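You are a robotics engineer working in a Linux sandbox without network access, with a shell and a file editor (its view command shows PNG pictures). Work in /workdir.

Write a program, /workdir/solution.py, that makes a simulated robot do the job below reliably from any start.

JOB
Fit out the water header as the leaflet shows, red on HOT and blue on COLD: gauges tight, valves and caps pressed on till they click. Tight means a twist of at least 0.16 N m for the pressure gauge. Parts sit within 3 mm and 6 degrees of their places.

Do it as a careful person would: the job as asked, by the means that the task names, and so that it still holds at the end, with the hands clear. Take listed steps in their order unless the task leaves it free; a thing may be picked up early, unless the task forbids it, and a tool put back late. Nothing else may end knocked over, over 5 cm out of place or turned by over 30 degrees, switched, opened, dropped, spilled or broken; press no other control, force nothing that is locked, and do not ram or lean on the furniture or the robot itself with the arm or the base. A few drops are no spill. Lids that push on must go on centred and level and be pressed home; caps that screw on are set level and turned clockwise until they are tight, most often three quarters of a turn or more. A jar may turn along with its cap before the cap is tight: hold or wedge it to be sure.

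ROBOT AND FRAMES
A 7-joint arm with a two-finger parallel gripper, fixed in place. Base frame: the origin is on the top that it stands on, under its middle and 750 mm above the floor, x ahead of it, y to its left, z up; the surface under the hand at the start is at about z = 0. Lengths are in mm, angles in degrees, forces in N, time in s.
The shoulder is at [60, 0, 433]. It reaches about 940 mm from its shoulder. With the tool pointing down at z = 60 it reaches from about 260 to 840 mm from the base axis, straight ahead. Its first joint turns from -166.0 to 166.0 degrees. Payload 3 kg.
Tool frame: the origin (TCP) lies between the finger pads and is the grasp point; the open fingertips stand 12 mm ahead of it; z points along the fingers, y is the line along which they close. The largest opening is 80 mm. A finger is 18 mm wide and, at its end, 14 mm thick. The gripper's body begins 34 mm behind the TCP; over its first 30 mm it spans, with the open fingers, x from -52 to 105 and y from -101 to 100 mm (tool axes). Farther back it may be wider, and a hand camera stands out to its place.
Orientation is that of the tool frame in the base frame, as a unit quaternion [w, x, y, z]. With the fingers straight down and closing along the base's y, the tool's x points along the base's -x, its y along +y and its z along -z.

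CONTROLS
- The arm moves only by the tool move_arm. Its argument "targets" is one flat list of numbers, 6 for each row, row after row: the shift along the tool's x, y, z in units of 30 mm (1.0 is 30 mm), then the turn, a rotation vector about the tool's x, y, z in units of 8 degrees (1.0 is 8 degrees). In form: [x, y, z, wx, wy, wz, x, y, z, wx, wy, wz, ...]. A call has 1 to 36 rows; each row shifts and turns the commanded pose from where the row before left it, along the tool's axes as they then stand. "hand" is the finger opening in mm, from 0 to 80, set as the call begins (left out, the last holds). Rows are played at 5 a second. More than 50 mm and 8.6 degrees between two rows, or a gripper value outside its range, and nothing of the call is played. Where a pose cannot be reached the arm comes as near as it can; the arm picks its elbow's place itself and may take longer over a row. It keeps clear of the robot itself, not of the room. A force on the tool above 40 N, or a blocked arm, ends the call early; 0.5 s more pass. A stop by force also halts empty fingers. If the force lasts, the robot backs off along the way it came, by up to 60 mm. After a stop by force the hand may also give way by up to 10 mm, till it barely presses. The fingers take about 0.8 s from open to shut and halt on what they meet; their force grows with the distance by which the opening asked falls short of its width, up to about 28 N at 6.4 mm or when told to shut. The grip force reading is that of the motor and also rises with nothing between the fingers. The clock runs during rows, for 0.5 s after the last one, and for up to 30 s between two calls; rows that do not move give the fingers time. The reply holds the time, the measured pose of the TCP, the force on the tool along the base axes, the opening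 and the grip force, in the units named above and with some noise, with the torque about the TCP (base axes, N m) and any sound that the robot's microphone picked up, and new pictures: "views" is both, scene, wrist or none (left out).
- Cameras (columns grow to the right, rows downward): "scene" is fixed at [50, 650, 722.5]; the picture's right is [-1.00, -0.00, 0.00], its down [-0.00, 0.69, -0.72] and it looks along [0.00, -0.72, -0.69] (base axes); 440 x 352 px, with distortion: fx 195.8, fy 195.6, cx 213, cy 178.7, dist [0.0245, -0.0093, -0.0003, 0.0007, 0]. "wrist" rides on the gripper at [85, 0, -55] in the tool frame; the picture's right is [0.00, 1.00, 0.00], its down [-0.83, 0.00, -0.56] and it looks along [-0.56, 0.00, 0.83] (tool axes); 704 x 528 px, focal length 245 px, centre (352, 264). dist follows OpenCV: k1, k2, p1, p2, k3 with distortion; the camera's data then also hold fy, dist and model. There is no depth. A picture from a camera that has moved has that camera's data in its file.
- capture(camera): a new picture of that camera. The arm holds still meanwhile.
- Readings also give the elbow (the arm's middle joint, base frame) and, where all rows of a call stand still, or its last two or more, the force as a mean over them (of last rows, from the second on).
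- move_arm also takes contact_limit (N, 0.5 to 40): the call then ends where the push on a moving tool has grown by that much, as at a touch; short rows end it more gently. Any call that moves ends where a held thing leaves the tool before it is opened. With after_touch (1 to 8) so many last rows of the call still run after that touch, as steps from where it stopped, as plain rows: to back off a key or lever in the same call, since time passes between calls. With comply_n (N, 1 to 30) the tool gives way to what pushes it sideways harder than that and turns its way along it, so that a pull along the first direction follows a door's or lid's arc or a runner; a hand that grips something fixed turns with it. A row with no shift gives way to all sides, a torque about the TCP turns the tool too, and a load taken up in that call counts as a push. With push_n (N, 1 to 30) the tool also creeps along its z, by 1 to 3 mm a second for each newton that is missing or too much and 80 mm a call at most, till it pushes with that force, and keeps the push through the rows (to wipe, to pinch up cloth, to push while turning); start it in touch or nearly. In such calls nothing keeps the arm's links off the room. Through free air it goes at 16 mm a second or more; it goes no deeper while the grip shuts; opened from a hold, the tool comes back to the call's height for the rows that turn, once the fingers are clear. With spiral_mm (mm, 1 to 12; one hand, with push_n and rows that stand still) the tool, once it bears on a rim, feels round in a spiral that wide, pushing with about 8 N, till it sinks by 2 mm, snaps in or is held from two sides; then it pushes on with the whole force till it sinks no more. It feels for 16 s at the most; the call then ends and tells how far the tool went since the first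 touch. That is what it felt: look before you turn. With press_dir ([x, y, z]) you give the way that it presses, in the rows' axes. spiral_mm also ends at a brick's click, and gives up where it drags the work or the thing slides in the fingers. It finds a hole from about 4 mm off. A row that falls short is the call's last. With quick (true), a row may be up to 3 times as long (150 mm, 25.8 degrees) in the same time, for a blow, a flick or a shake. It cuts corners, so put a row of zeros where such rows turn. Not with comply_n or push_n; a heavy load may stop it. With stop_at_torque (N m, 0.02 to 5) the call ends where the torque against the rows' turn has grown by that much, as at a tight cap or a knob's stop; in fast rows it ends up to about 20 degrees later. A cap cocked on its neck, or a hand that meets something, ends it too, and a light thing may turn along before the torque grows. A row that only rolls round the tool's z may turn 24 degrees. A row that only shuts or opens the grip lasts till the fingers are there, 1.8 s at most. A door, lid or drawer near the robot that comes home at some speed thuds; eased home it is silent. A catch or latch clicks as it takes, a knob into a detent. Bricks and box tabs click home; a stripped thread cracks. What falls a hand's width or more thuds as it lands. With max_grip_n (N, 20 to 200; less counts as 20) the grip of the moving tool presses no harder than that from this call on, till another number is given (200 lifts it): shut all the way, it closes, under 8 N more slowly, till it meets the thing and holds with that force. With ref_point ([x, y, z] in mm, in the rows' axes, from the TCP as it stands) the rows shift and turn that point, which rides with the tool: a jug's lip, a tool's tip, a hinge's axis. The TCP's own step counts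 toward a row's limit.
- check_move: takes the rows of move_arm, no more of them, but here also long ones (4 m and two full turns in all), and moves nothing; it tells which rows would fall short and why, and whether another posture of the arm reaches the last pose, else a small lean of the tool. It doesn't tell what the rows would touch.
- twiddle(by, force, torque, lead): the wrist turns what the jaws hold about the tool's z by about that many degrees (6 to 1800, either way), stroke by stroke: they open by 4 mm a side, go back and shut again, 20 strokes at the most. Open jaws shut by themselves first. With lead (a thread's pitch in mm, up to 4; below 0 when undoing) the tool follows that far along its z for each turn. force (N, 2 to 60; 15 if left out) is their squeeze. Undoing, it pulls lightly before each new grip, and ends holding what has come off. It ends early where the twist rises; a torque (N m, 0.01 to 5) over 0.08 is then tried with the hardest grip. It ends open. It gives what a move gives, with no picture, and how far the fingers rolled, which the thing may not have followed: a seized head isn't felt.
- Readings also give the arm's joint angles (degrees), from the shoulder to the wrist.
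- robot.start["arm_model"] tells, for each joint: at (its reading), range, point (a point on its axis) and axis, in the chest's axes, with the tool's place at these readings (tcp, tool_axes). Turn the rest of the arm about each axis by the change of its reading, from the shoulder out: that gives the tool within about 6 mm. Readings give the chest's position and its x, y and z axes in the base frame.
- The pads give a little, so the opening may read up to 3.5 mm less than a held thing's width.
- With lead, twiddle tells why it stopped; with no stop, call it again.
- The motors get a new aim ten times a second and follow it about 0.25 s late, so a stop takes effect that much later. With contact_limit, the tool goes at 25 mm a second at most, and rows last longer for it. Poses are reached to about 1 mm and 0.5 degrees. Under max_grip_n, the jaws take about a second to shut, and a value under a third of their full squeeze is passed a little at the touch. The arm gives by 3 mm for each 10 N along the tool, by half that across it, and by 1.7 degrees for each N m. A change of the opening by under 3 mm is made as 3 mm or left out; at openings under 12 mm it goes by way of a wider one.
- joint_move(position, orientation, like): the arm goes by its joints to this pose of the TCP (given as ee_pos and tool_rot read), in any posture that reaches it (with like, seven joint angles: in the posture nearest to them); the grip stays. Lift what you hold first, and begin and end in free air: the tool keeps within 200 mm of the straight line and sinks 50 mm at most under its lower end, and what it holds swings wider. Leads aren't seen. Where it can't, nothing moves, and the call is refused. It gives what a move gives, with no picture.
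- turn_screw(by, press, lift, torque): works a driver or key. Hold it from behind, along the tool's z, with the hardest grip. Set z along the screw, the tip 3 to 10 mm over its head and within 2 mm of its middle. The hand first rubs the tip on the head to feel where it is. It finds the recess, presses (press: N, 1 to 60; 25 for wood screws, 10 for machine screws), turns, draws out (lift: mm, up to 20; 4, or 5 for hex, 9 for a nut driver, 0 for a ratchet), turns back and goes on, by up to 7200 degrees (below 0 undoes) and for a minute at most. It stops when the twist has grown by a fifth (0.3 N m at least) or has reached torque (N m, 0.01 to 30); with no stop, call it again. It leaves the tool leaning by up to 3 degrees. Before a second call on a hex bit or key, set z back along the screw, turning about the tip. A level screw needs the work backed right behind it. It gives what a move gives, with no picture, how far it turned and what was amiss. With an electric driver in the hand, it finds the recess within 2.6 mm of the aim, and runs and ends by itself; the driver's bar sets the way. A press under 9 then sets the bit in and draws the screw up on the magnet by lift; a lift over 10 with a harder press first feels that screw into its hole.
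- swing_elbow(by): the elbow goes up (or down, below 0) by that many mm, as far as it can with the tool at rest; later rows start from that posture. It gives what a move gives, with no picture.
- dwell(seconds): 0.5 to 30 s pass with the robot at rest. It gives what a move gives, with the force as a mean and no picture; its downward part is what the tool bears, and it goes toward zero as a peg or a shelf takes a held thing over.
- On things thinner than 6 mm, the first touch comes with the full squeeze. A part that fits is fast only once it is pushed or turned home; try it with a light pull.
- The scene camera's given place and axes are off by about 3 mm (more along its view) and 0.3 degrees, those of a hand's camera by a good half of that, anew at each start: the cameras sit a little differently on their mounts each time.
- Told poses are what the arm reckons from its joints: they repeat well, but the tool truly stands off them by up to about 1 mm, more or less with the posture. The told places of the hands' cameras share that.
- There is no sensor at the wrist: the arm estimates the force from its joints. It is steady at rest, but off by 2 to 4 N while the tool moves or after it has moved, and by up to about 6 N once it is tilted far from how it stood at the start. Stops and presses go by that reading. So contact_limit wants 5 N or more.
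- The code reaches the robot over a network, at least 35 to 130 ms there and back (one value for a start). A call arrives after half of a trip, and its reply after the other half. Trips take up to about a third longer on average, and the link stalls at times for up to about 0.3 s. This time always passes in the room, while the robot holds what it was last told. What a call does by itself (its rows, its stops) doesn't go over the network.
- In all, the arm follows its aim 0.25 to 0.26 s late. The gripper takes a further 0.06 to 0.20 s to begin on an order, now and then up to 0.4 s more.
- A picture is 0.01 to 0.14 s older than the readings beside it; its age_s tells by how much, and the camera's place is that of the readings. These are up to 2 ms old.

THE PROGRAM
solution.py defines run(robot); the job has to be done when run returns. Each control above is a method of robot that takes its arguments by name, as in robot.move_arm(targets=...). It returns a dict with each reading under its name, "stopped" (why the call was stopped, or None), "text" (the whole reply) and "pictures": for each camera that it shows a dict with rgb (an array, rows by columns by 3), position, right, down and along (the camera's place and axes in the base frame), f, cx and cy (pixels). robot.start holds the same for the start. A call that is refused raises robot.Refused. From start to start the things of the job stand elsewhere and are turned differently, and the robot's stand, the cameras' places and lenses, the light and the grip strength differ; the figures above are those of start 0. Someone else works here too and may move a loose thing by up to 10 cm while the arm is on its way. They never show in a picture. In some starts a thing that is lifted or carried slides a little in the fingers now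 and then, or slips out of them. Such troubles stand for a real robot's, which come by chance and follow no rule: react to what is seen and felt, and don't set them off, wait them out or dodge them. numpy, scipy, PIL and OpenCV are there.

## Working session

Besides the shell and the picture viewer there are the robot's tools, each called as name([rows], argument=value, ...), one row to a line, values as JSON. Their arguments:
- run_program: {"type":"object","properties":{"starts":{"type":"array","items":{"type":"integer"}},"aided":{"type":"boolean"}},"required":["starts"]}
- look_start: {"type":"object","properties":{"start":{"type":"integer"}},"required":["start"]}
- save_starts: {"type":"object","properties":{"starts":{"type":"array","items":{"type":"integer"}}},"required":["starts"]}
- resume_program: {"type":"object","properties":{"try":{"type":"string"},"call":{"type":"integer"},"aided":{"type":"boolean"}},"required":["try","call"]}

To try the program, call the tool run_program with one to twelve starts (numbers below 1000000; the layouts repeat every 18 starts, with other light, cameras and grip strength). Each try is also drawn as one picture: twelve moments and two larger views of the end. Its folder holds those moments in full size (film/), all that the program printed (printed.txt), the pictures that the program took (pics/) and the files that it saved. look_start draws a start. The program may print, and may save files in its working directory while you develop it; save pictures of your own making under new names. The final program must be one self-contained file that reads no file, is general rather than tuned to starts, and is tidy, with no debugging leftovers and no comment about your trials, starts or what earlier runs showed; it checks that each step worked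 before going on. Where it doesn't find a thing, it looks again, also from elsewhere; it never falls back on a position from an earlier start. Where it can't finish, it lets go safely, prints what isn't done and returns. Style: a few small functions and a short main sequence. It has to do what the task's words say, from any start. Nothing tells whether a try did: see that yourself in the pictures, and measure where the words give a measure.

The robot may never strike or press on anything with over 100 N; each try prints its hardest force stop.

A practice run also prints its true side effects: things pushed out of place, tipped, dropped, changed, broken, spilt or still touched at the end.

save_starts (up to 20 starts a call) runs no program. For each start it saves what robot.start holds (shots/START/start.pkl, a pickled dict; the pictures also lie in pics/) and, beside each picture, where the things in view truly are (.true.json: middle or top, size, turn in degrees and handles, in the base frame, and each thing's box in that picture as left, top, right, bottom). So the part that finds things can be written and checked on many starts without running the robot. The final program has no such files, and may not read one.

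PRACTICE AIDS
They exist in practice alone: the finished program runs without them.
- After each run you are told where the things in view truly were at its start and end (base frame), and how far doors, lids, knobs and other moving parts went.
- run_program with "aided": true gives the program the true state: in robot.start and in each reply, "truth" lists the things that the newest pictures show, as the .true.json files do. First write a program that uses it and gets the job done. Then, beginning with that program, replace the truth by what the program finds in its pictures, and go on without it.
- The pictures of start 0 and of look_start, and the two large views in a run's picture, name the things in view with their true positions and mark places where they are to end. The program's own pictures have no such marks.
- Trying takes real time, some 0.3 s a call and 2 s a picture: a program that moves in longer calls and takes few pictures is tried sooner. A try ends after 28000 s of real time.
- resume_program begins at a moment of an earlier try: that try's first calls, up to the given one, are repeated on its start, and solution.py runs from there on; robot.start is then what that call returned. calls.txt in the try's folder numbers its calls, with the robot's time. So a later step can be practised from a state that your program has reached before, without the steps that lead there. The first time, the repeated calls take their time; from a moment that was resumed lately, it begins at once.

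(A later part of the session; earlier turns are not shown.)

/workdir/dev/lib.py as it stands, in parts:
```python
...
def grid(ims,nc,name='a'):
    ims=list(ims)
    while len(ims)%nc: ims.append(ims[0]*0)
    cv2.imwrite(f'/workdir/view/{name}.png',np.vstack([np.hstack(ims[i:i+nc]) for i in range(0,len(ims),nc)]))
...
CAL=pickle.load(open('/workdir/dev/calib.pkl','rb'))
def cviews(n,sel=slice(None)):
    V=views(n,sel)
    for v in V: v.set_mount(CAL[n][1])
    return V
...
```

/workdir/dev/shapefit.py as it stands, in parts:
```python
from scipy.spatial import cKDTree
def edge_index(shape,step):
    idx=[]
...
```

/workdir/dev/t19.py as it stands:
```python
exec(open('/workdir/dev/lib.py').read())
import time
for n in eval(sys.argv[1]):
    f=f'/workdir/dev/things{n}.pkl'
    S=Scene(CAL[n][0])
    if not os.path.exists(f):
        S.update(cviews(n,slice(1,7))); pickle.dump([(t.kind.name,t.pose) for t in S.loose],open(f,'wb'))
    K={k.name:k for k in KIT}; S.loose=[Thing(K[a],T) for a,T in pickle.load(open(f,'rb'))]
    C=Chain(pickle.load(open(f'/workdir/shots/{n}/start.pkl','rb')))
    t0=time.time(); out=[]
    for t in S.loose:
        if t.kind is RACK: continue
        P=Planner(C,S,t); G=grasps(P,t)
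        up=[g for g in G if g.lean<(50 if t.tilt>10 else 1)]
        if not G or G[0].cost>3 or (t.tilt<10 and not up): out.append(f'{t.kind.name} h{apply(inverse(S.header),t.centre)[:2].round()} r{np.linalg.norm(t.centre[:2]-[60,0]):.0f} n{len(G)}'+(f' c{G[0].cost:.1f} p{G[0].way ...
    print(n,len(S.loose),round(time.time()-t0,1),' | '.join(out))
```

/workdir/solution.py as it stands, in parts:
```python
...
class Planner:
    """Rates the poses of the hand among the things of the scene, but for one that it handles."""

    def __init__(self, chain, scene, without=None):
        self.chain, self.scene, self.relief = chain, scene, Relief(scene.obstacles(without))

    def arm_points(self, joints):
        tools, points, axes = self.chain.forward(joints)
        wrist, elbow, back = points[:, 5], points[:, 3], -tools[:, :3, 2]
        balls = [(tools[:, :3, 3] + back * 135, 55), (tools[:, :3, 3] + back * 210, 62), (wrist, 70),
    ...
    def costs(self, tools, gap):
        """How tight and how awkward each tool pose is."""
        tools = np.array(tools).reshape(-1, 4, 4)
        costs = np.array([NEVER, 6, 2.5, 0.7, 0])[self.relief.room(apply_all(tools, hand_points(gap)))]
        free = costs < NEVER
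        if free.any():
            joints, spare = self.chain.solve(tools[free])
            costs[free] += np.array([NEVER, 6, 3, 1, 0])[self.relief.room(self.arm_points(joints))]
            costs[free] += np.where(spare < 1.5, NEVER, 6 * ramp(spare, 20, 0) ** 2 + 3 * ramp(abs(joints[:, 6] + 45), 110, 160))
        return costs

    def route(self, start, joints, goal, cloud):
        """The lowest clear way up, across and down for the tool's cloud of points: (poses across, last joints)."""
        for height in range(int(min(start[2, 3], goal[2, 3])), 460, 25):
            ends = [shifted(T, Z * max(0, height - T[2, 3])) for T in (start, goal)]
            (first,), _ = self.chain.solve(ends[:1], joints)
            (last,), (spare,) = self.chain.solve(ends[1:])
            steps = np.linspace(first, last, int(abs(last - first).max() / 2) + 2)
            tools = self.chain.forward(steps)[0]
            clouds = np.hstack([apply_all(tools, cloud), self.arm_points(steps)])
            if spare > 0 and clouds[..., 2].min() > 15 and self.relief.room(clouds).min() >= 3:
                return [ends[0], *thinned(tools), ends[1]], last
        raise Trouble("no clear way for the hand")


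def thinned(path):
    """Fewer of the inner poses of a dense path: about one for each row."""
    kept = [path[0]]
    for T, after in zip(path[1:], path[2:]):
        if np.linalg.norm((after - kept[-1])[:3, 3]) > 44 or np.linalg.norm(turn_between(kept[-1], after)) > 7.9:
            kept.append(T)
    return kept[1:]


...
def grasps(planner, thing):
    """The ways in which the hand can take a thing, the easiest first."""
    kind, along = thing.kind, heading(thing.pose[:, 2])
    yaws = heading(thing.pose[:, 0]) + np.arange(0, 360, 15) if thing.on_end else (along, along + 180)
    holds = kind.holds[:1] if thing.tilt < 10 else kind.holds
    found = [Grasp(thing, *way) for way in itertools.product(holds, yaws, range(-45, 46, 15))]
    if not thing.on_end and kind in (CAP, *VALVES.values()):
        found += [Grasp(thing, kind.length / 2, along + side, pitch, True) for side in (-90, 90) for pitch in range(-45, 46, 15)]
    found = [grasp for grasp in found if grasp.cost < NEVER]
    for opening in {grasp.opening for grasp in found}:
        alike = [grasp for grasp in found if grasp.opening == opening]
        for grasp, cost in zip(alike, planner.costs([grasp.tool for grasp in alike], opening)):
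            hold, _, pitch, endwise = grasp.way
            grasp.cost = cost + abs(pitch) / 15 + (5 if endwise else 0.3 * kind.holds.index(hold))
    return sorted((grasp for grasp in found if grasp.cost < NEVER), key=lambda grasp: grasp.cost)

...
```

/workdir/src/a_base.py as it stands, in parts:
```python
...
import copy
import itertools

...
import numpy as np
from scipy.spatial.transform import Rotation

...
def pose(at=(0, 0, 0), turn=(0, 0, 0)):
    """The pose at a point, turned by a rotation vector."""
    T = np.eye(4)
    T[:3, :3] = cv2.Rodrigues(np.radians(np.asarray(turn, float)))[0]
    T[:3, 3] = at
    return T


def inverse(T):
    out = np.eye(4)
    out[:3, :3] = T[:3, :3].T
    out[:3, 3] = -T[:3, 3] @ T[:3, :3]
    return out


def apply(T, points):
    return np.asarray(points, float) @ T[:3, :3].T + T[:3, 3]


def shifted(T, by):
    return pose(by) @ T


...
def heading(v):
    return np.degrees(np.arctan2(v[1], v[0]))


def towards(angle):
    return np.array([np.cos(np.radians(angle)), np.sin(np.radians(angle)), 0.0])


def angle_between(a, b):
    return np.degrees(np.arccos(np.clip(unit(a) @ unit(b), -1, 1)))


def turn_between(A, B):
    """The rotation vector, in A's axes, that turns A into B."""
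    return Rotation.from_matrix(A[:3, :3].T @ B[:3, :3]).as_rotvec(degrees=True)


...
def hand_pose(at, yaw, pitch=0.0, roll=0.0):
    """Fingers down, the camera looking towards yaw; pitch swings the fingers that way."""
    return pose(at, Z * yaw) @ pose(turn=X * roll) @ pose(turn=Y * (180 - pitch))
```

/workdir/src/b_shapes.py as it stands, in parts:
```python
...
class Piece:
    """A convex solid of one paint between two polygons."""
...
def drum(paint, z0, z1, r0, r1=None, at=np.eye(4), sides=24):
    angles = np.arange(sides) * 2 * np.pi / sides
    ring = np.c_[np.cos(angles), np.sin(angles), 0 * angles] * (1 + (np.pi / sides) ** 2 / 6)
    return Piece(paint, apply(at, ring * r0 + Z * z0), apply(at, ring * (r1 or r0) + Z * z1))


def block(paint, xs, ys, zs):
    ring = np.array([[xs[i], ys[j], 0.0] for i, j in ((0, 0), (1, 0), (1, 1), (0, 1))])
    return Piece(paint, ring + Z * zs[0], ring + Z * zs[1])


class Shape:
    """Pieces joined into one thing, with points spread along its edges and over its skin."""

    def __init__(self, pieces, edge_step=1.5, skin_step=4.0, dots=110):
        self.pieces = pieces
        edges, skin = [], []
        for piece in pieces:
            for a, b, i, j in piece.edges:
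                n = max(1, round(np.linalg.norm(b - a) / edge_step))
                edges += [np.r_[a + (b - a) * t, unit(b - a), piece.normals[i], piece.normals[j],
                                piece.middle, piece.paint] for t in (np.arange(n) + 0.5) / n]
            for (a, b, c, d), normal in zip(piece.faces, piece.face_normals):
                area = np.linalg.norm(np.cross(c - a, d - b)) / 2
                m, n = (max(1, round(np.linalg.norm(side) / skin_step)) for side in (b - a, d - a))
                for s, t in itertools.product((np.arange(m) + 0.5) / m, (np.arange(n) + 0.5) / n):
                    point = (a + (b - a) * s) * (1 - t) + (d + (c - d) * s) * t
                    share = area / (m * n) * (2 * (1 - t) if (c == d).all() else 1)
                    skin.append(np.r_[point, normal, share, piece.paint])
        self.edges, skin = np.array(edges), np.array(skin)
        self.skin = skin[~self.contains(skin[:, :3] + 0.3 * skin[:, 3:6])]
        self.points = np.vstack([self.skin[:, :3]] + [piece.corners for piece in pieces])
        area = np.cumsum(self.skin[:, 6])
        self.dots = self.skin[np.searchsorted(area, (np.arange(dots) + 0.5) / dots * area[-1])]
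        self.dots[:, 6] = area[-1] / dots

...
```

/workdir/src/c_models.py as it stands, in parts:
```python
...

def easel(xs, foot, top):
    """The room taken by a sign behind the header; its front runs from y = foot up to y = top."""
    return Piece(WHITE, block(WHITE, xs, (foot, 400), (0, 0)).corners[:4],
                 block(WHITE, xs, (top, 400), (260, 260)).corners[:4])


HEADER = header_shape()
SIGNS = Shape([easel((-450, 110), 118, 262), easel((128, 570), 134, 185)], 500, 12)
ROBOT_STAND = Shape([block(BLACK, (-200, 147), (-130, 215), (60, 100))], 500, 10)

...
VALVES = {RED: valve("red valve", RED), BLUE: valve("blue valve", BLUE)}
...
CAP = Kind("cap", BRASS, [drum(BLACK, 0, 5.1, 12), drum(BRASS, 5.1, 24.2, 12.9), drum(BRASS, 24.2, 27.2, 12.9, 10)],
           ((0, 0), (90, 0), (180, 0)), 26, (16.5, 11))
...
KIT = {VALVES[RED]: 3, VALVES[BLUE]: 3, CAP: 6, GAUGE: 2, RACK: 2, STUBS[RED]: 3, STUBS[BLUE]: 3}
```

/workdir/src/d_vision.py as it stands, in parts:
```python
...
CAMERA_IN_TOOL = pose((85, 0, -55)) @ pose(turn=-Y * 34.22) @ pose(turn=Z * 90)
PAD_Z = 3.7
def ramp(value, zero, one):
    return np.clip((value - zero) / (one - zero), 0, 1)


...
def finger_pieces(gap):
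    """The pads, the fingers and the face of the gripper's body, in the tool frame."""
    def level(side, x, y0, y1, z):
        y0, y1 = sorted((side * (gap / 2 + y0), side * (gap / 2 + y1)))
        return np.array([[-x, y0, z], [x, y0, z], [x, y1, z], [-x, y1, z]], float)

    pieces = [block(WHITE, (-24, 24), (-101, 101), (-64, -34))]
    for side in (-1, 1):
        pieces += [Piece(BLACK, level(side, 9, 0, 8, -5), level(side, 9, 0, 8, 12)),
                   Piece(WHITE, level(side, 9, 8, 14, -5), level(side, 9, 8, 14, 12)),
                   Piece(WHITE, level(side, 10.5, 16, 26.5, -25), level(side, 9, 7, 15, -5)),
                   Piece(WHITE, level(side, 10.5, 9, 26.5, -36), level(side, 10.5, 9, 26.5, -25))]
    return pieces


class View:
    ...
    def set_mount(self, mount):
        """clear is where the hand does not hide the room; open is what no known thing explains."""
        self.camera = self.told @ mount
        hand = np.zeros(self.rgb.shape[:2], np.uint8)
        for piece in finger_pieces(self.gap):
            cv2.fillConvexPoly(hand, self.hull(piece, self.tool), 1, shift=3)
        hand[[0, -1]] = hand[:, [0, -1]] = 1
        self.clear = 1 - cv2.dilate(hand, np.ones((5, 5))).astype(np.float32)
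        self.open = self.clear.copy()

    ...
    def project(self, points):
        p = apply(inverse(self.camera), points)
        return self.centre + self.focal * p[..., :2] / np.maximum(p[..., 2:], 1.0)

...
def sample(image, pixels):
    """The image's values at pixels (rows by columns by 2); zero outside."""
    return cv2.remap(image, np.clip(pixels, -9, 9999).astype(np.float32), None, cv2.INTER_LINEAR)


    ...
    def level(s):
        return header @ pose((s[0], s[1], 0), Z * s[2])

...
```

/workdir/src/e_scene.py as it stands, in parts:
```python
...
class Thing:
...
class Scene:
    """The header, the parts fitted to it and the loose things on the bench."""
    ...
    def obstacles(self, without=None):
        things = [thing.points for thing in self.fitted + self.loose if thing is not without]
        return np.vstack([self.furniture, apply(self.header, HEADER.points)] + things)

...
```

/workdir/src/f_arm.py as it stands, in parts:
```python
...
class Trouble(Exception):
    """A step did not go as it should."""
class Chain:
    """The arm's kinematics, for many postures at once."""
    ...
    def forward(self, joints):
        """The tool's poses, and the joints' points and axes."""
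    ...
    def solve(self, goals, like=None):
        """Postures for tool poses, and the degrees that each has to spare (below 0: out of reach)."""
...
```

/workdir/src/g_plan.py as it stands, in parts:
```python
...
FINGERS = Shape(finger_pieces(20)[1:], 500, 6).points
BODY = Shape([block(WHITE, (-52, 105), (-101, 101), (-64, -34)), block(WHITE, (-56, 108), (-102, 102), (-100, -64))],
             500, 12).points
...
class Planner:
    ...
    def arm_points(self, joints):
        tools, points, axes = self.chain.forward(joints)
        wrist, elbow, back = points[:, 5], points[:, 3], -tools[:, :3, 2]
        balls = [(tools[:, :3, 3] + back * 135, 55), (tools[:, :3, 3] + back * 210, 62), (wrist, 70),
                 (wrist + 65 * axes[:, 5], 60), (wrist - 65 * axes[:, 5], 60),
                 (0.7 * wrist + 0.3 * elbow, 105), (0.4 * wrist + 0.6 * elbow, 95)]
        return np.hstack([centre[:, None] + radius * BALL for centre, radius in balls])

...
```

View /workdir/view/a.png

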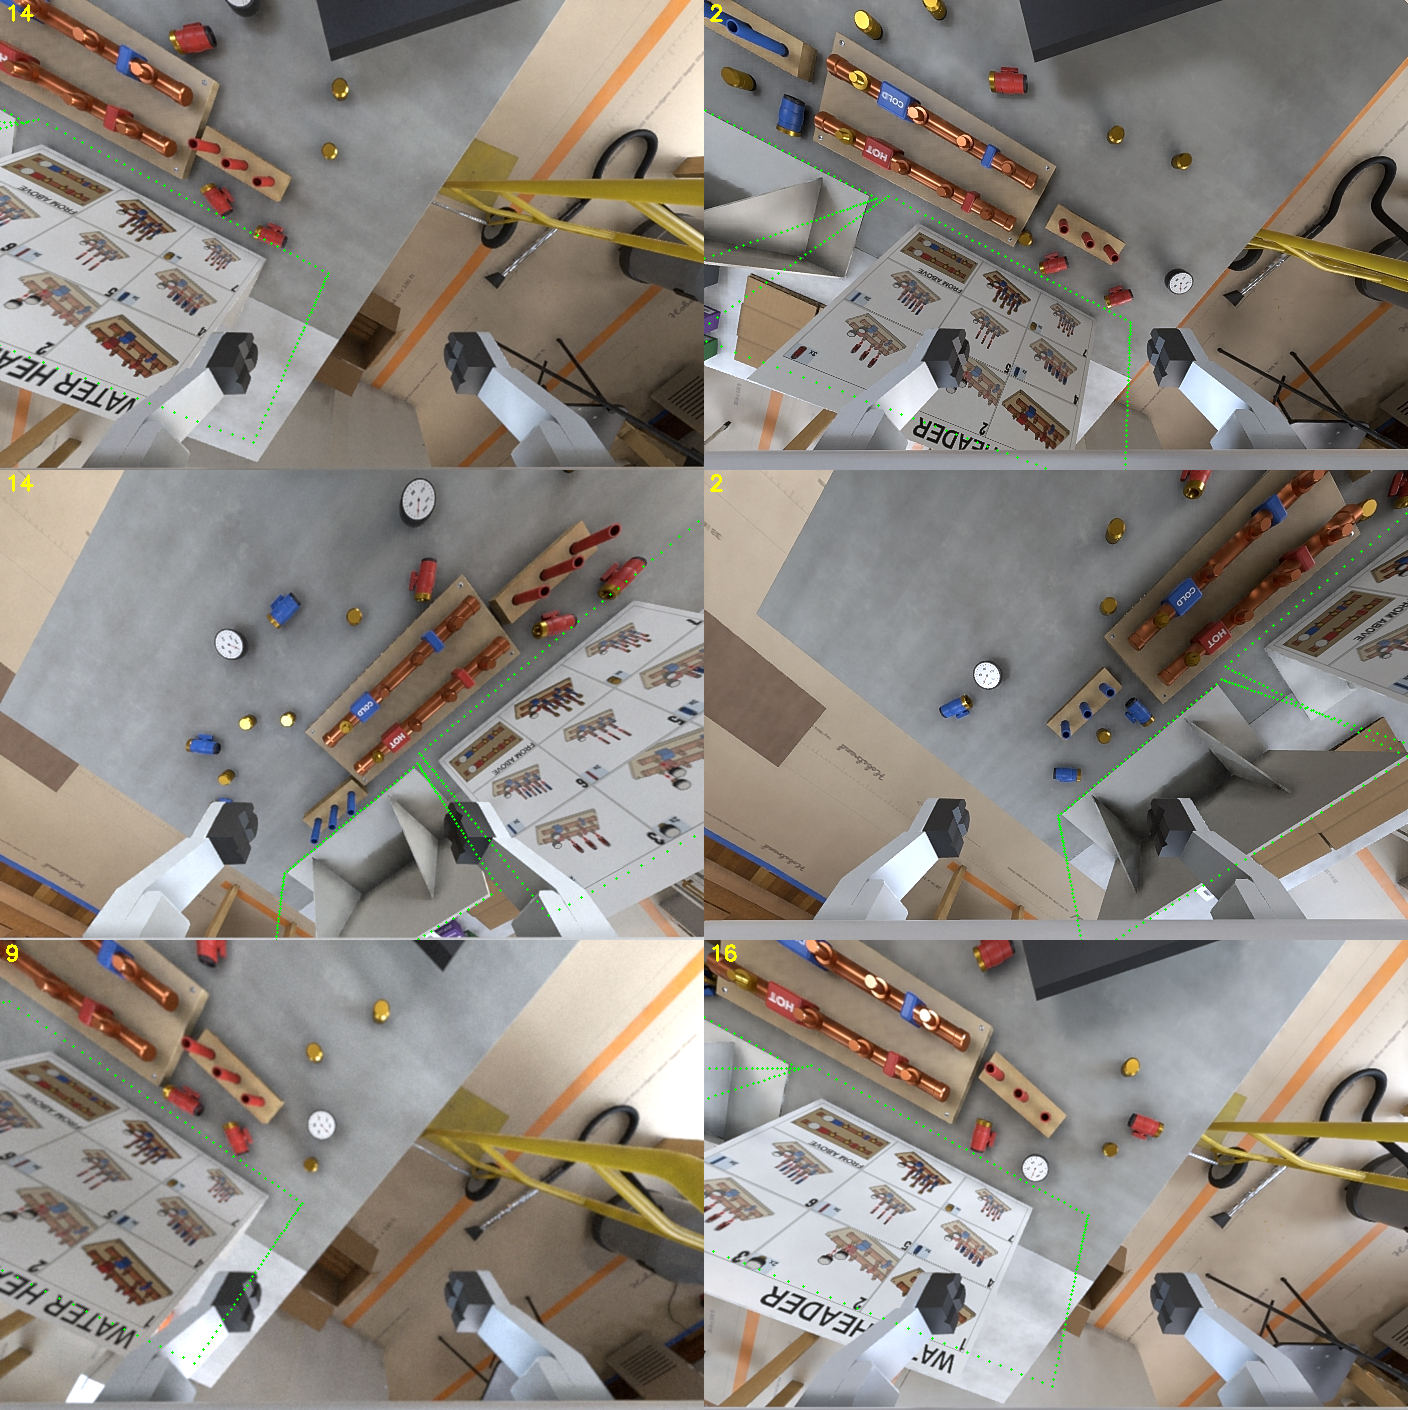

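```bash
cd /workdir; python3 - <<'E'
s=open('src/g_plan.py').read()
a=s.index('BODY = Shape'); b=s.index('BALL =')
s=s[:a]+'''BODY = Shape([taper(((-25, 25), (-100, 101), -104), ((-19, 19), (-101, 101), -35)),
              taper(((-33, 33), (-35, 35), -106), ((-20, 20), (-35, 35), -35)),
              block(BLACK, (-52, -20), (-16, 16), (-82, -45)),
              taper(((-14, 14), (-14, 14), -25), ((-14, 14), (-14, 14), 1), CAMERA_IN_TOOL),
              taper(((20, 40), (-6, 6), -96), ((72, 92), (-6, 6), -68)),
              drum(WHITE, -170, -106, 46, sides=16),
              block(WHITE, (-33, 33), (-90, 0), (-145, -104)), block(WHITE, (-8, 8), (0, 104), (-120, -60))],
             500, 8).points
'''+s[b:]
s=s.replace('''balls = [(tools[:, :3, 3] + back * 135, 55), (tools[:, :3, 3] + back * 210, 62), (wrist, 70),''','''balls = [(tools[:, :3, 3] + back * 180, 52), (tools[:, :3, 3] + back * 210, 60), (wrist, 65),''')
open('src/g_plan.py','w').write(s)
s=open('src/b_shapes.py').read()
s=s.replace('''class Shape:''','''def taper(foot, top, at=np.eye(4)):
    """A solid between two level rectangles, each given as (xs, ys, z)."""
    return Piece(WHITE, *(apply(at, block(WHITE, xs, ys, (z, z + 1)).corners[:4]) for xs, ys, z in (foot, top)))


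class Shape:''')
open('src/b_shapes.py','w').write(s)
s=open('src/c_models.py').read()
a=s.index('def easel'); b=s.index('HEADER =')
s=s[:a]+s[b:]
s=s.replace('''SIGNS = Shape([easel((-450, 110), 118, 262), easel((128, 570), 134, 185)], 500, 12)''','''SIGNS = Shape([taper((xs, (foot, 400), 0), (xs, (top, 400), 260))
               for xs, foot, top in (((-450, 110), 118, 262), ((128, 570), 134, 185))], 500, 5)''')
s=s.replace("(60, 100))], 500, 10)","(60, 100))], 500, 5)")
open('src/c_models.py','w').write(s)
E
time python3 -c "
exec(open('/workdir/dev/lib.py').read()); print(len(BODY),len(FINGERS),len(SIGNS.points),len(ROBOT_STAND.points))"
OMP_NUM_THREADS=1 python3 dev/t19.py 'range(0,9)' > /tmp/a.txt 2>&1 & OMP_NUM_THREADS=1 python3 dev/t19.py 'range(9,18)' > /tmp/b.txt 2>&1; wait; cat /tmp/a.txt /tmp/b.txt
```

```text
2858 460 98379 29264
0 22 2.4 blue valve h[279.  43.] r586 n0 NONE | cap h[-152.   -9.] r340 n0 NONE | red stub h[-275. -118.] r259 n23 c3.4 p-15 eFalse | red stub h[-227. -125.] r233 n11 c5.0 p-30 eFalse
1 22 2.2 red valve h[-337.   73.] r504 n6 c7.5 p0 eTrue | cap h[-166.   58.] r456 n0 NONE | cap h[ -68. -147.] r266 n12 c4.1 p-15 eFalse
2 22 2.3 red valve h[ -12. -154.] r249 n1 c10.4 p0 eFalse | red valve h[-228.   80.] r548 n0 NONE | red valve h[-384.   76.] r637 n4 c3.1 p0 eFalse | blue valve h[280.  66.] r521 n0 NONE | blue valve h[475.  64.] r633 n10 c4.0 p-45 eFalse | cap h[363.  54.] r554 n5 c6.5 p-15 eFalse | cap h[-153.   58.] r495 n0 NONE | cap h[ 125. -188.] r225 n51 c2.0 p-30 eFalse
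3 20 2.1 red valve h[-181.  -28.] r415 n9 c3.4 p0 eFalse | red stub h[ -92. -164.] r281 n55 c4.3 p-15 eFalse
4 19 1.9 red valve h[-271.   72.] r471 n0 NONE | cap h[ 120. -101.] r480 n0 NONE | cap h[  68. -109.] r436 n0 NONE | cap h[-152. -210.] r216 n56 c2.0 p-30 eFalse | gauge h[-312. -165.] r240 n15 c2.7 p-30 eFalse
5 19 1.7 red valve h[-296. -101.] r283 n0 NONE | red valve h[-387.   33.] r444 n17 c3.4 p0 eFalse | cap h[ 162. -100.] r404 n0 NONE | cap h[-212.   74.] r425 n3 c7.0 p-15 eFalse | cap h[-186. -104.] r246 n7 c4.6 p15 eFalse | cap h[ 47. -97.] r323 n0 NONE | cap h[-424. -243.] r286 n15 c3.3 p30 eFalse | gauge h[ -98. -113.] r242 n12 c4.8 p0 eFalse
6 20 1.9 red valve h[-242. -114.] r313 n4 c4.4 p-15 eFalse | red valve h[-244.   76.] r493 n1 c4.4 p-15 eFalse | cap h[ -32. -242.] r173 n19 c3.7 p-45 eFalse | cap h[193. -98.] r425 n0 NONE
7 19 1.8 red valve h[  38. -151.] r367 n0 NONE | red valve h[-266.   62.] r442 n0 NONE | blue valve h[ -14. -153.] r327 n2 c11.2 p0 eTrue | cap h[-199.   67.] r449 n0 NONE | gauge h[-309. -156.] r231 n68 c2.0 p-30 eFalse
8 20 1.8 red valve h[-182.   65.] r526 n1 c6.9 p0 eFalse | blue valve h[ 288. -313.] r201 n4 c8.0 p-45 eTrue | cap h[  15. -106.] r287 n4 c4.5 p15 eFalse | cap h[ -52. -106.] r312 n0 NONE | cap h[ 174. -233.] r165 n13 c5.9 p-30 eFalse | cap h[ 170. -184.] r208 n28 c2.2 p-30 eFalse | cap h[  49. -238.] r150 n13 c3.8 p-45 eFalse
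9 19 1.9 red valve h[-286.   82.] r470 n0 NONE | red valve h[-115. -142.] r253 n8 c3.3 p-15 eFalse | red valve h[-183.   80.] r461 n0 NONE | blue valve h[  80. -113.] r387 n2 c7.5 p0 eTrue | cap h[-372. -227.] r231 n21 c2.3 p15 eFalse
10 22 2.2 red valve h[-183.   69.] r531 n0 NONE | cap h[ 103. -152.] r229 n12 c2.7 p-30 eFalse
11 19 1.7 red valve h[ -24. -133.] r297 n0 NONE | red valve h[-257.   61.] r469 n5 c3.8 p-15 eFalse | cap h[ 179. -100.] r451 n0 NONE | cap h[ -76. -214.] r202 n35 c3.4 p-15 eFalse | gauge h[-302. -167.] r272 n4 c4.5 p-30 eFalse
12 22 2.2 red valve h[-276.   87.] r500 n0 NONE | blue valve h[311.  60.] r601 n1 c5.7 p0 eTrue | cap h[-212. -235.] r184 n10 c5.0 p30 eFalse | cap h[ -32. -250.] r146 n6 c6.6 p-30 eFalse
13 19 1.8 red valve h[-200.   82.] r483 n1 c4.4 p-15 eFalse | gauge h[410.  73.] r816 n4 c4.9 p15 eFalse
14 19 1.7 red valve h[ -94. -119.] r301 n4 c3.1 p0 eFalse | red valve h[-206.   89.] r486 n0 NONE | red valve h[-318.  102.] r511 n0 NONE | blue valve h[507. -91.] r778 n11 c3.5 p0 eFalse | cap h[-316. -174.] r248 n2 c4.5 p-30 eFalse | gauge h[-142. -203.] r205 n39 c2.4 p-30 eFalse
15 22 2.3 red valve h[ -82. -113.] r275 n0 NONE | red valve h[ -41. -216.] r198 n6 c3.1 p-30 eFalse | red valve h[-183.   68.] r449 n2 c6.9 p0 eFalse | blue valve h[ 151. -134.] r389 n6 c6.9 p0 eFalse | blue valve h[449.  45.] r734 n1 c11.0 p0 eTrue | cap h[-202. -153.] r233 n55 c2.0 p-30 eFalse
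16 19 1.8 red valve h[-193.   78.] r434 n1 c4.4 p-15 eFalse | red valve h[-104. -171.] r176 n1 c6.0 p-30 eFalse | blue valve h[281.  80.] r578 n0 NONE | cap h[  67. -251.] r200 n47 c2.1 p-30 eFalse
17 20 1.8 red valve h[-114. -207.] r220 n6 c3.9 p15 eFalse | red valve h[-265. -136.] r244 n18 c3.8 p-15 eFalse | red valve h[ -41. -114.] r337 n2 c6.7 p0 eFalse | blue valve h[ 212. -151.] r515 n30 c3.1 p0 eFalse | cap h[-156.   52.] r441 n0 NONE | gauge h[ 551. -116.] r842 n6 c4.6 p-30 eFalse
real	0m3.281s
user	0m3.723s
sys	0m0.068s
```

```bash
cd /workdir; python3 - <<'E'
s=open('src/b_shapes.py').read()
s=s.replace("self.points = np.vstack([self.skin[:, :3]] + [piece.corners for piece in pieces])","""sharp = (self.edges[:, 6:9] * self.edges[:, 9:12]).sum(1) < 0.6
        self.points = np.vstack([self.skin[:, :3], self.edges[sharp, :3][::2]])""")
open('src/b_shapes.py','w').write(s)
s=open('src/c_models.py').read()
s=s.replace("134, 185))], 500, 5)","134, 185))], 3, 14)").replace("(60, 100))], 500, 5)","(60, 100))], 3, 14)")
open('src/c_models.py','w').write(s)
s=open('src/a_base.py').read()
s=s.replace("from scipy.spatial.transform","from scipy.spatial import cKDTree\nfrom scipy.spatial.transform")
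open('src/a_base.py','w').write(s)
E
cat > src/g_plan.py <<'E'


# ---------------------------------------------------------------- planning

NEVER = np.inf


class Field:
    """Distances from some pieces, up to 24 mm, on a grid."""

    def __init__(self, pieces, cell):
        self.corners = np.vstack([piece.corners for piece in pieces])
        self.cell, self.low = cell, self.corners.min(0) - 25
        axes = [np.arange(low, high + 25 + cell, cell, np.float32) for low, high in zip(self.low, self.corners.max(0))]
        x, y, z = np.meshgrid(*axes, indexing="ij", sparse=True)
        self.values = np.float32(24)
        for piece in pieces:
            faces = np.float32(np.c_[piece.normals, piece.offsets])
            outside = functools.reduce(np.maximum, (a * x + b * y + c * z - d for a, b, c, d in faces))
            self.values = np.minimum(self.values, outside)

    def __call__(self, *coordinates):
        return self.values[tuple(np.clip((c - np.float32(low)) / self.cell + 0.5, 0, size - 1).astype(np.int32)
                                 for c, low, size in zip(coordinates, self.low, self.values.shape))]


FINGER = Field(finger_pieces(0)[4:], 0.7)
BODY = Field([taper(((-25, 25), (-100, 101), -104), ((-19, 19), (-101, 101), -35)),
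              taper(((-33, 33), (-35, 35), -106), ((-20, 20), (-35, 35), -35)),
              block(BLACK, (-52, -20), (-16, 16), (-82, -45)),
              taper(((-14, 14), (-14, 14), -25), ((-14, 14), (-14, 14), 1), CAMERA_IN_TOOL),
              taper(((20, 40), (-6, 6), -96), ((72, 92), (-6, 6), -68)),
              drum(WHITE, -170, -106, 46, sides=16),
              block(WHITE, (-33, 33), (-90, 0), (-145, -104)), block(WHITE, (-8, 8), (0, 104), (-120, -60))], 2.0)


def hand_room(tools, gap, points):
    """For each tool pose, how far the fingers and the gripper's body keep from the points."""
    rooms = []
    points = np.float32(np.r_[points, [[0, 0, -999]]].T)
    for T in np.float32(tools):
        x, y, z = T[:3, :3].T @ (points - T[:3, 3:])
        near = (abs(x - 25) < 105) & (abs(y) < 125) & (abs(z + 80) < 116)
        x, y, z = x[near], y[near], z[near]
        rooms.append((FINGER(x, abs(y) - gap / 2, z).min(initial=24), BODY(x, y, z).min(initial=24)))
    return np.transpose(rooms)


class Planner:
    """Rates the poses of the hand among the things of the scene, but for one that it handles."""

    def __init__(self, chain, scene, without=None):
        self.chain, self.scene, self.points = chain, scene, scene.obstacles(without)
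        self.tree = cKDTree(self.points[::2], balanced_tree=False)

    def near(self, tools):
        places = np.asarray(tools)[:, :3, 3]
        return self.points[((self.points > places.min(0) - (200, 200, 90)) & (self.points < places.max(0) + 220)).all(1)]

    def arm_room(self, joints):
        """How far the wrist and the forearm keep from the bench and all on it."""
        tools, points, axes = self.chain.forward(joints)
        wrist, elbow, side, tcp, back = points[:, 5], points[:, 3], axes[:, 5], tools[:, :3, 3], -tools[:, :3, 2]
        balls = ((tcp + back * 180, 52), (tcp + back * 210, 60), (wrist, 65), (wrist + 60 * side, 60),
                 (wrist - 60 * side, 60), (0.7 * wrist + 0.3 * elbow, 105), (0.4 * wrist + 0.6 * elbow, 95))
        return np.min([np.minimum(self.tree.query(centre, distance_upper_bound=150)[0], centre[:, 2]) - radius
                       for centre, radius in balls], axis=0)

    def costs(self, tools, gap):
        """How tight and how awkward each tool pose is."""
        def tight(room, least, ample):
            return np.where(room < least, NEVER, 6 * ramp(room, ample, least) ** 2)

        fingers, body = hand_room(tools, gap, self.near(tools))
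        costs = tight(fingers, 1.2, 9) + tight(body, 3, 18)
        free = costs < NEVER
        if free.any():
            joints, spare = self.chain.solve(np.array(tools)[free])
            costs[free] += tight(self.arm_room(joints), 2, 30) + tight(spare, 1.5, 20) + 3 * ramp(abs(joints[:, 6] + 45), 110, 160)
        return costs

    def route(self, start, joints, goal, gap, load):
        """The lowest clear way across for the hand and the points of its load; also the last posture."""
        for height in range(int(min(start[2, 3], goal[2, 3])), 460, 25):
            ends = [shifted(T, Z * max(0, height - T[2, 3])) for T in (start, goal)]
            (first,), _ = self.chain.solve(ends[:1], joints)
            (last,), (spare,) = self.chain.solve(ends[1:])
            steps = np.linspace(first, last, int(abs(last - first).max() / 2) + 2)
            tools = self.chain.forward(steps)[0]
            carried = np.vstack([apply(T, load) for T in tools])
            room = min(hand_room(tools, gap, self.near(tools)).min(), self.arm_room(steps).min(),
                       self.tree.query(carried, distance_upper_bound=30)[0].min(), carried[:, 2].min())
            if spare > 0 and room > 16:
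                return [ends[0], *thinned(tools), ends[1]], last
        raise Trouble("no clear way for the hand")


def thinned(path):
    """Fewer of the inner poses of a dense path: about one for each row."""
    kept = [path[0]]
    for T, after in zip(path[1:], path[2:]):
        if np.linalg.norm((after - kept[-1])[:3, 3]) > 44 or np.linalg.norm(turn_between(kept[-1], after)) > 7.9:
            kept.append(T)
    return kept[1:]


def headroom(tool):
    """How far the hand may come down before it is too near the bench."""
    return min(apply(tool, FINGER.corners)[:, 2].min() - 3, apply(tool, BODY.corners)[:, 2].min() - 6)


class Grasp:
    """A way to take a thing: the tool's pose, the opening, and the thing's pose in the hand."""

    def __init__(self, thing, hold, yaw, pitch, aside=0.0, play=18):
        self.thing, self.way, kind = thing, (hold, yaw, pitch, aside, play), thing.kind
        endwise = not thing.on_end and abs(towards(yaw) @ thing.pose[:3, 2]) < 0.1
        self.width = kind.length if endwise else kind.width
        self.opening = min(self.width + play, 79)
        self.tool = hand_pose(apply(thing.pose, Z * hold), yaw, pitch) @ pose((aside, 0, -PAD_Z))
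        rise = max(-headroom(self.tool), 0 if thing.on_end else 2.5)
        self.tool = shifted(self.tool, Z * rise)
        self.held = inverse(self.tool) @ thing.pose
        self.lean = angle_between(self.held[:3, 2], -Z)
        x, y, z = apply(self.held, kind.shape.points).T
        in_the_way = (abs(x) < 9.5) & (abs(y) > self.width / 2 + 2) & (z < 12.5)
        self.cost = abs(pitch) / 15 + abs(aside) / 2 + (18 - play) / 5 + (3 if endwise else 0.3 * kind.holds.index(hold))
        if rise > 7 or z.min() < -30 or in_the_way.any():
            self.cost = NEVER


def grasps(planner, thing, cramped=False):
    """The ways in which the hand can take a thing, the easiest first."""
    kind, along, pitches = thing.kind, heading(thing.pose[:, 2]), range(-45, 46, 15)
    yaws = heading(thing.pose[:, 0]) + np.arange(0, 360, 7.5 if cramped else 15) if thing.on_end else (along, along + 180)
    ways = list(itertools.product(kind.holds[:1] if thing.tilt < 10 else kind.holds, yaws, pitches))
    if not thing.on_end and kind in (CAP, *VALVES.values()):
        ways += itertools.product([kind.length / 2], (along - 90, along + 90), pitches)
    found = [Grasp(thing, *way, aside, play) for way in ways
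             for aside, play in (((-2.5, 10), (0, 10), (2.5, 10)) if cramped else ((0, 18),))]
    for opening in {grasp.opening for grasp in found}:
        alike = [grasp for grasp in found if grasp.opening == opening and grasp.cost < NEVER]
        for grasp, cost in zip(alike, planner.costs([grasp.tool for grasp in alike], opening) if alike else ()):
            grasp.cost += cost
    if not cramped and min(grasp.cost for grasp in found) > 4:
        found += grasps(planner, thing, True)
    return sorted((grasp for grasp in found if grasp.cost < NEVER), key=lambda grasp: grasp.cost)
E
sed -i 's/^import itertools/import functools\nimport itertools/' src/a_base.py
python3 - <<'E'
s=open('/workdir/src/d_vision.py').read()
s=s.replace('''    """The pads, the fingers and the face of the gripper's body, in the tool frame."""''','''    """The pads and the fingers, in the tool frame."""''')
s=s.replace("    pieces = [block(WHITE, (-24, 24), (-101, 101), (-64, -34))]\n","    pieces = []\n")
s=s.replace("for piece in finger_pieces(self.gap):","for piece in finger_pieces(self.gap) + [block(WHITE, (-24, 24), (-101, 101), (-64, -34))]:")
s=s.replace("""                   Piece(WHITE, level(side, 9, 8, 14, -5), level(side, 9, 8, 14, 12)),
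                   Piece(WHITE, level(side, 10.5, 16, 26.5, -25), level(side, 9, 7, 15, -5)),""","""                   Piece(WHITE, level(side, 9, 8, 14, -5), level(side, 9, 8, 14, 12)),
                   Piece(WHITE, level(side, 10.5, 16, 26.5, -25), level(side, 9, 7, 15, -5)),""")
open('/workdir/src/d_vision.py','w').write(s)
s=open('/workdir/dev/t19.py').read()
s=s.replace("G[0].cost>3 or (t.tilt<10 and not up)","G[0].cost>6").replace("e{G[0].way[3]}","w{G[0].width:.0f} a{G[0].way[3]}")
open('/workdir/dev/t19.py','w').write(s)
E
time python3 -c "
exec(open('/workdir/dev/lib.py').read()); print(len(SIGNS.points),len(ROBOT_STAND.points),len(HEADER.points),len(CAP.shape.points),len(VALVES[RED].shape.points))"
OMP_NUM_THREADS=1 python3 dev/t19.py 'range(0,9)' > /tmp/a.txt 2>&1 & OMP_NUM_THREADS=1 python3 dev/t19.py 'range(9,18)' > /tmp/b.txt 2>&1; wait; cat /tmp/a.txt /tmp/b.txt
```

```text
13936 4188 18312 432 1014
0 22 2.2 blue valve h[279.  43.] r586 n49 c8.0 p15 w25 a0
1 22 2.6 cap h[-166.   58.] r456 n5 c13.5 p15 w26 a-2.5
2 22 2.9 red valve h[-228.   80.] r548 n0 NONE | blue valve h[280.  66.] r521 n25 c7.6 p0 w25 a0 | cap h[-153.   58.] r495 n0 NONE
3 20 1.5 
4 19 2.3 red valve h[-271.   72.] r471 n0 NONE
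5 19 3.5 red valve h[-296. -101.] r283 n8 c6.4 p-30 w57 a0 | cap h[ 47. -97.] r323 n5 c8.9 p0 w26 a2.5
6 20 1.8 cap h[193. -98.] r425 n13 c7.8 p15 w26 a2.5
7 19 1.9 red valve h[-266.   62.] r442 n4 c10.9 p-15 w57 a0
8 20 2.8 cap h[ -52. -106.] r312 n0 NONE | cap h[ 174. -233.] r165 n103 c6.8 p-30 w26 a0
9 19 1.6 red valve h[-286.   82.] r470 n2 c14.5 p15 w57 a-2.5 | red valve h[-183.   80.] r461 n0 NONE
10 22 1.7 red valve h[-183.   69.] r531 n2 c7.1 p15 w25 a0
11 19 1.9 cap h[ 179. -100.] r451 n12 c9.5 p0 w26 a2.5
12 22 2.2 red valve h[-276.   87.] r500 n1 c12.9 p-15 w57 a-2.5 | cap h[ -32. -250.] r146 n57 c7.9 p-30 w26 a0
13 19 1.9 
14 19 1.5 red valve h[-206.   89.] r486 n2 c11.3 p-15 w57 a0 | red valve h[-318.  102.] r511 n5 c8.7 p15 w57 a0
15 22 1.9 red valve h[ -82. -113.] r275 n8 c12.1 p0 w57 a2.5 | blue valve h[449.  45.] r734 n8 c6.0 p0 w57 a0
16 19 1.4 red valve h[-104. -171.] r176 n10 c6.8 p-30 w25 a0 | blue valve h[281.  80.] r578 n0 NONE
17 20 2.3 cap h[-156.   52.] r441 n0 NONE
real	0m1.759s
user	0m1.966s
sys	0m0.097s
```

```bash
cd /workdir; cat > dev/t22.py <<'E'
exec(open('/workdir/dev/lib.py').read())
ims=[]
def load(n):
    S=Scene(CAL[n][0]); K={k.name:k for k in KIT}; S.loose=[Thing(K[a],T) for a,T in pickle.load(open(f'/workdir/dev/things{n}.pkl','rb'))]
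    return S,Chain(pickle.load(open(f'/workdir/shots/{n}/start.pkl','rb')))
for n,hx,hy in eval(sys.argv[1]):
    S,C=load(n); Hi=inverse(S.header); t=min(S.loose,key=lambda t:np.linalg.norm(apply(Hi,t.centre)[:2]-[hx,hy]))
    P=Planner(C,S,t); kind=t.kind; along=heading(t.pose[:,2]); pitches=range(-45,46,15)
    yaws=np.arange(0,360,7.5) if t.on_end else (along,along+180)
    ways=list(itertools.product(kind.holds,yaws,pitches))
    if not t.on_end: ways+=itertools.product([kind.length/2],(along-90,along+90),pitches)
    G=[Grasp(t,*w,a,10) for w in ways for a in (-2.5,0,2.5)]; G=[g for g in G if g.cost<NEVER]
    R=np.array([hand_room([g.tool],g.opening,P.near([g.tool]))[:,0] for g in G]); sp=C.solve([g.tool for g in G])[1]
    k=np.argmax(np.minimum(R[:,0]-1.2,R[:,1]-3)-50*(sp<1)); g=G[k]
    sc=1.6; im=np.zeros((460,460,3),np.uint8); c=apply(Hi,t.centre)
    def px(p): q=(apply(Hi,p)-c)*sc; return np.c_[230+q[:,0],230-q[:,1]].astype(int)
    pts=P.near([g.tool]); pts=pts[np.argsort(pts[:,2])]; col=cv2.applyColorMap(np.clip(pts[:,2]*2.2,0,255).astype(np.uint8)[None],cv2.COLORMAP_TURBO)[0]
    for q,cl in zip(px(pts),col): cv2.circle(im,tuple(map(int,q)),3,tuple(map(int,cl)),-1)
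    for q in px(t.points): cv2.circle(im,tuple(map(int,q)),2,(200,200,200),-1)
    cs=BODY.corners
    for part in (cs[0:8],cs[16:24],cs[24:32])+tuple(p.corners for p in finger_pieces(g.opening)): cv2.polylines(im,[cv2.convexHull(px(apply(g.tool,part)).astype(np.int32))],True,(255,255,255),1)
    x,y,z=apply(inverse(g.tool),pts).T
    for q in px(pts[(FINGER(x,abs(y)-g.opening/2,z)<1.2)|(BODY(x,y,z)<3)]): cv2.circle(im,tuple(map(int,q)),3,(255,0,255),-1)
    cv2.putText(im,f'{n} {R[k].round(1)} p{g.way[2]} h{g.way[0]} sp{sp[k]:.0f}',(5,20),0,.6,(255,255,255),2); ims.append(im)
grid(ims,3)
E
python3 dev/t22.py '[(2,-228,80),(2,-153,58),(4,-271,72),(8,-52,-106),(9,-183,80),(16,281,80),(17,-156,52),(1,-166,58),(9,-286,82)]'
```

```text
(no output)
```

View /workdir/view/a.png

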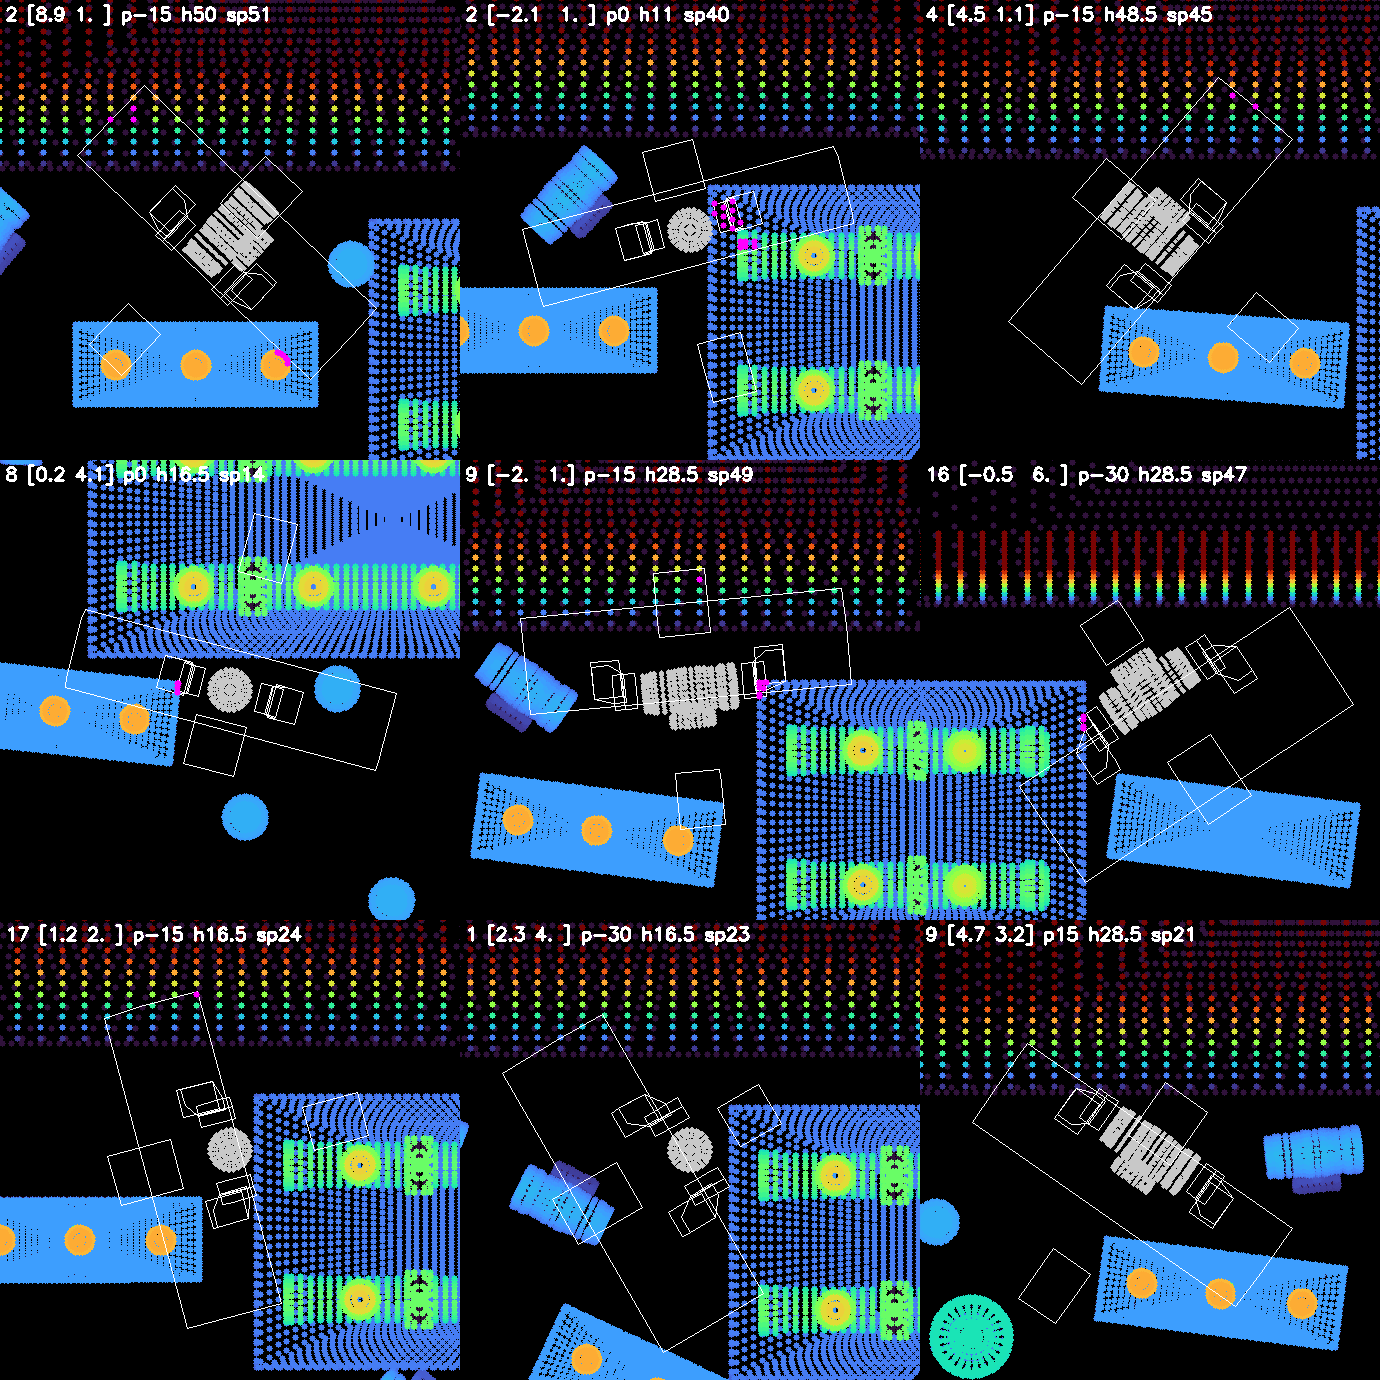

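```bash
cd /workdir; cat > dev/t23.py <<'E'
exec(open('/workdir/dev/lib.py').read())
ims=[]
xs=np.arange(-500,200,1.); ys=np.arange(240,60,-1.)
for n in range(18):
    V=cviews(n,slice(1,7)); H=CAL[n][0]
    g=apply(H,np.dstack(np.meshgrid(xs,ys,0)))
    c=apply(H,(-150,130,0)); v=max(V,key=lambda v:sample(v.clear,v.project(g)).sum()-30*np.linalg.norm(v.camera[:3,3]-c))
    im=np.ascontiguousarray(np.clip(sample(v.rgb,v.project(g))[:,:,::-1]*300,0,255).astype(np.uint8))
    for y in (100,120,140,160,180): im[240-y,::6]=(0,255,0)
    cv2.putText(im,str(n),(5,20),0,.7,(0,255,255),2); ims.append(im)
grid(ims,2)
E
python3 dev/t23.py
```

```text
(no output)
```

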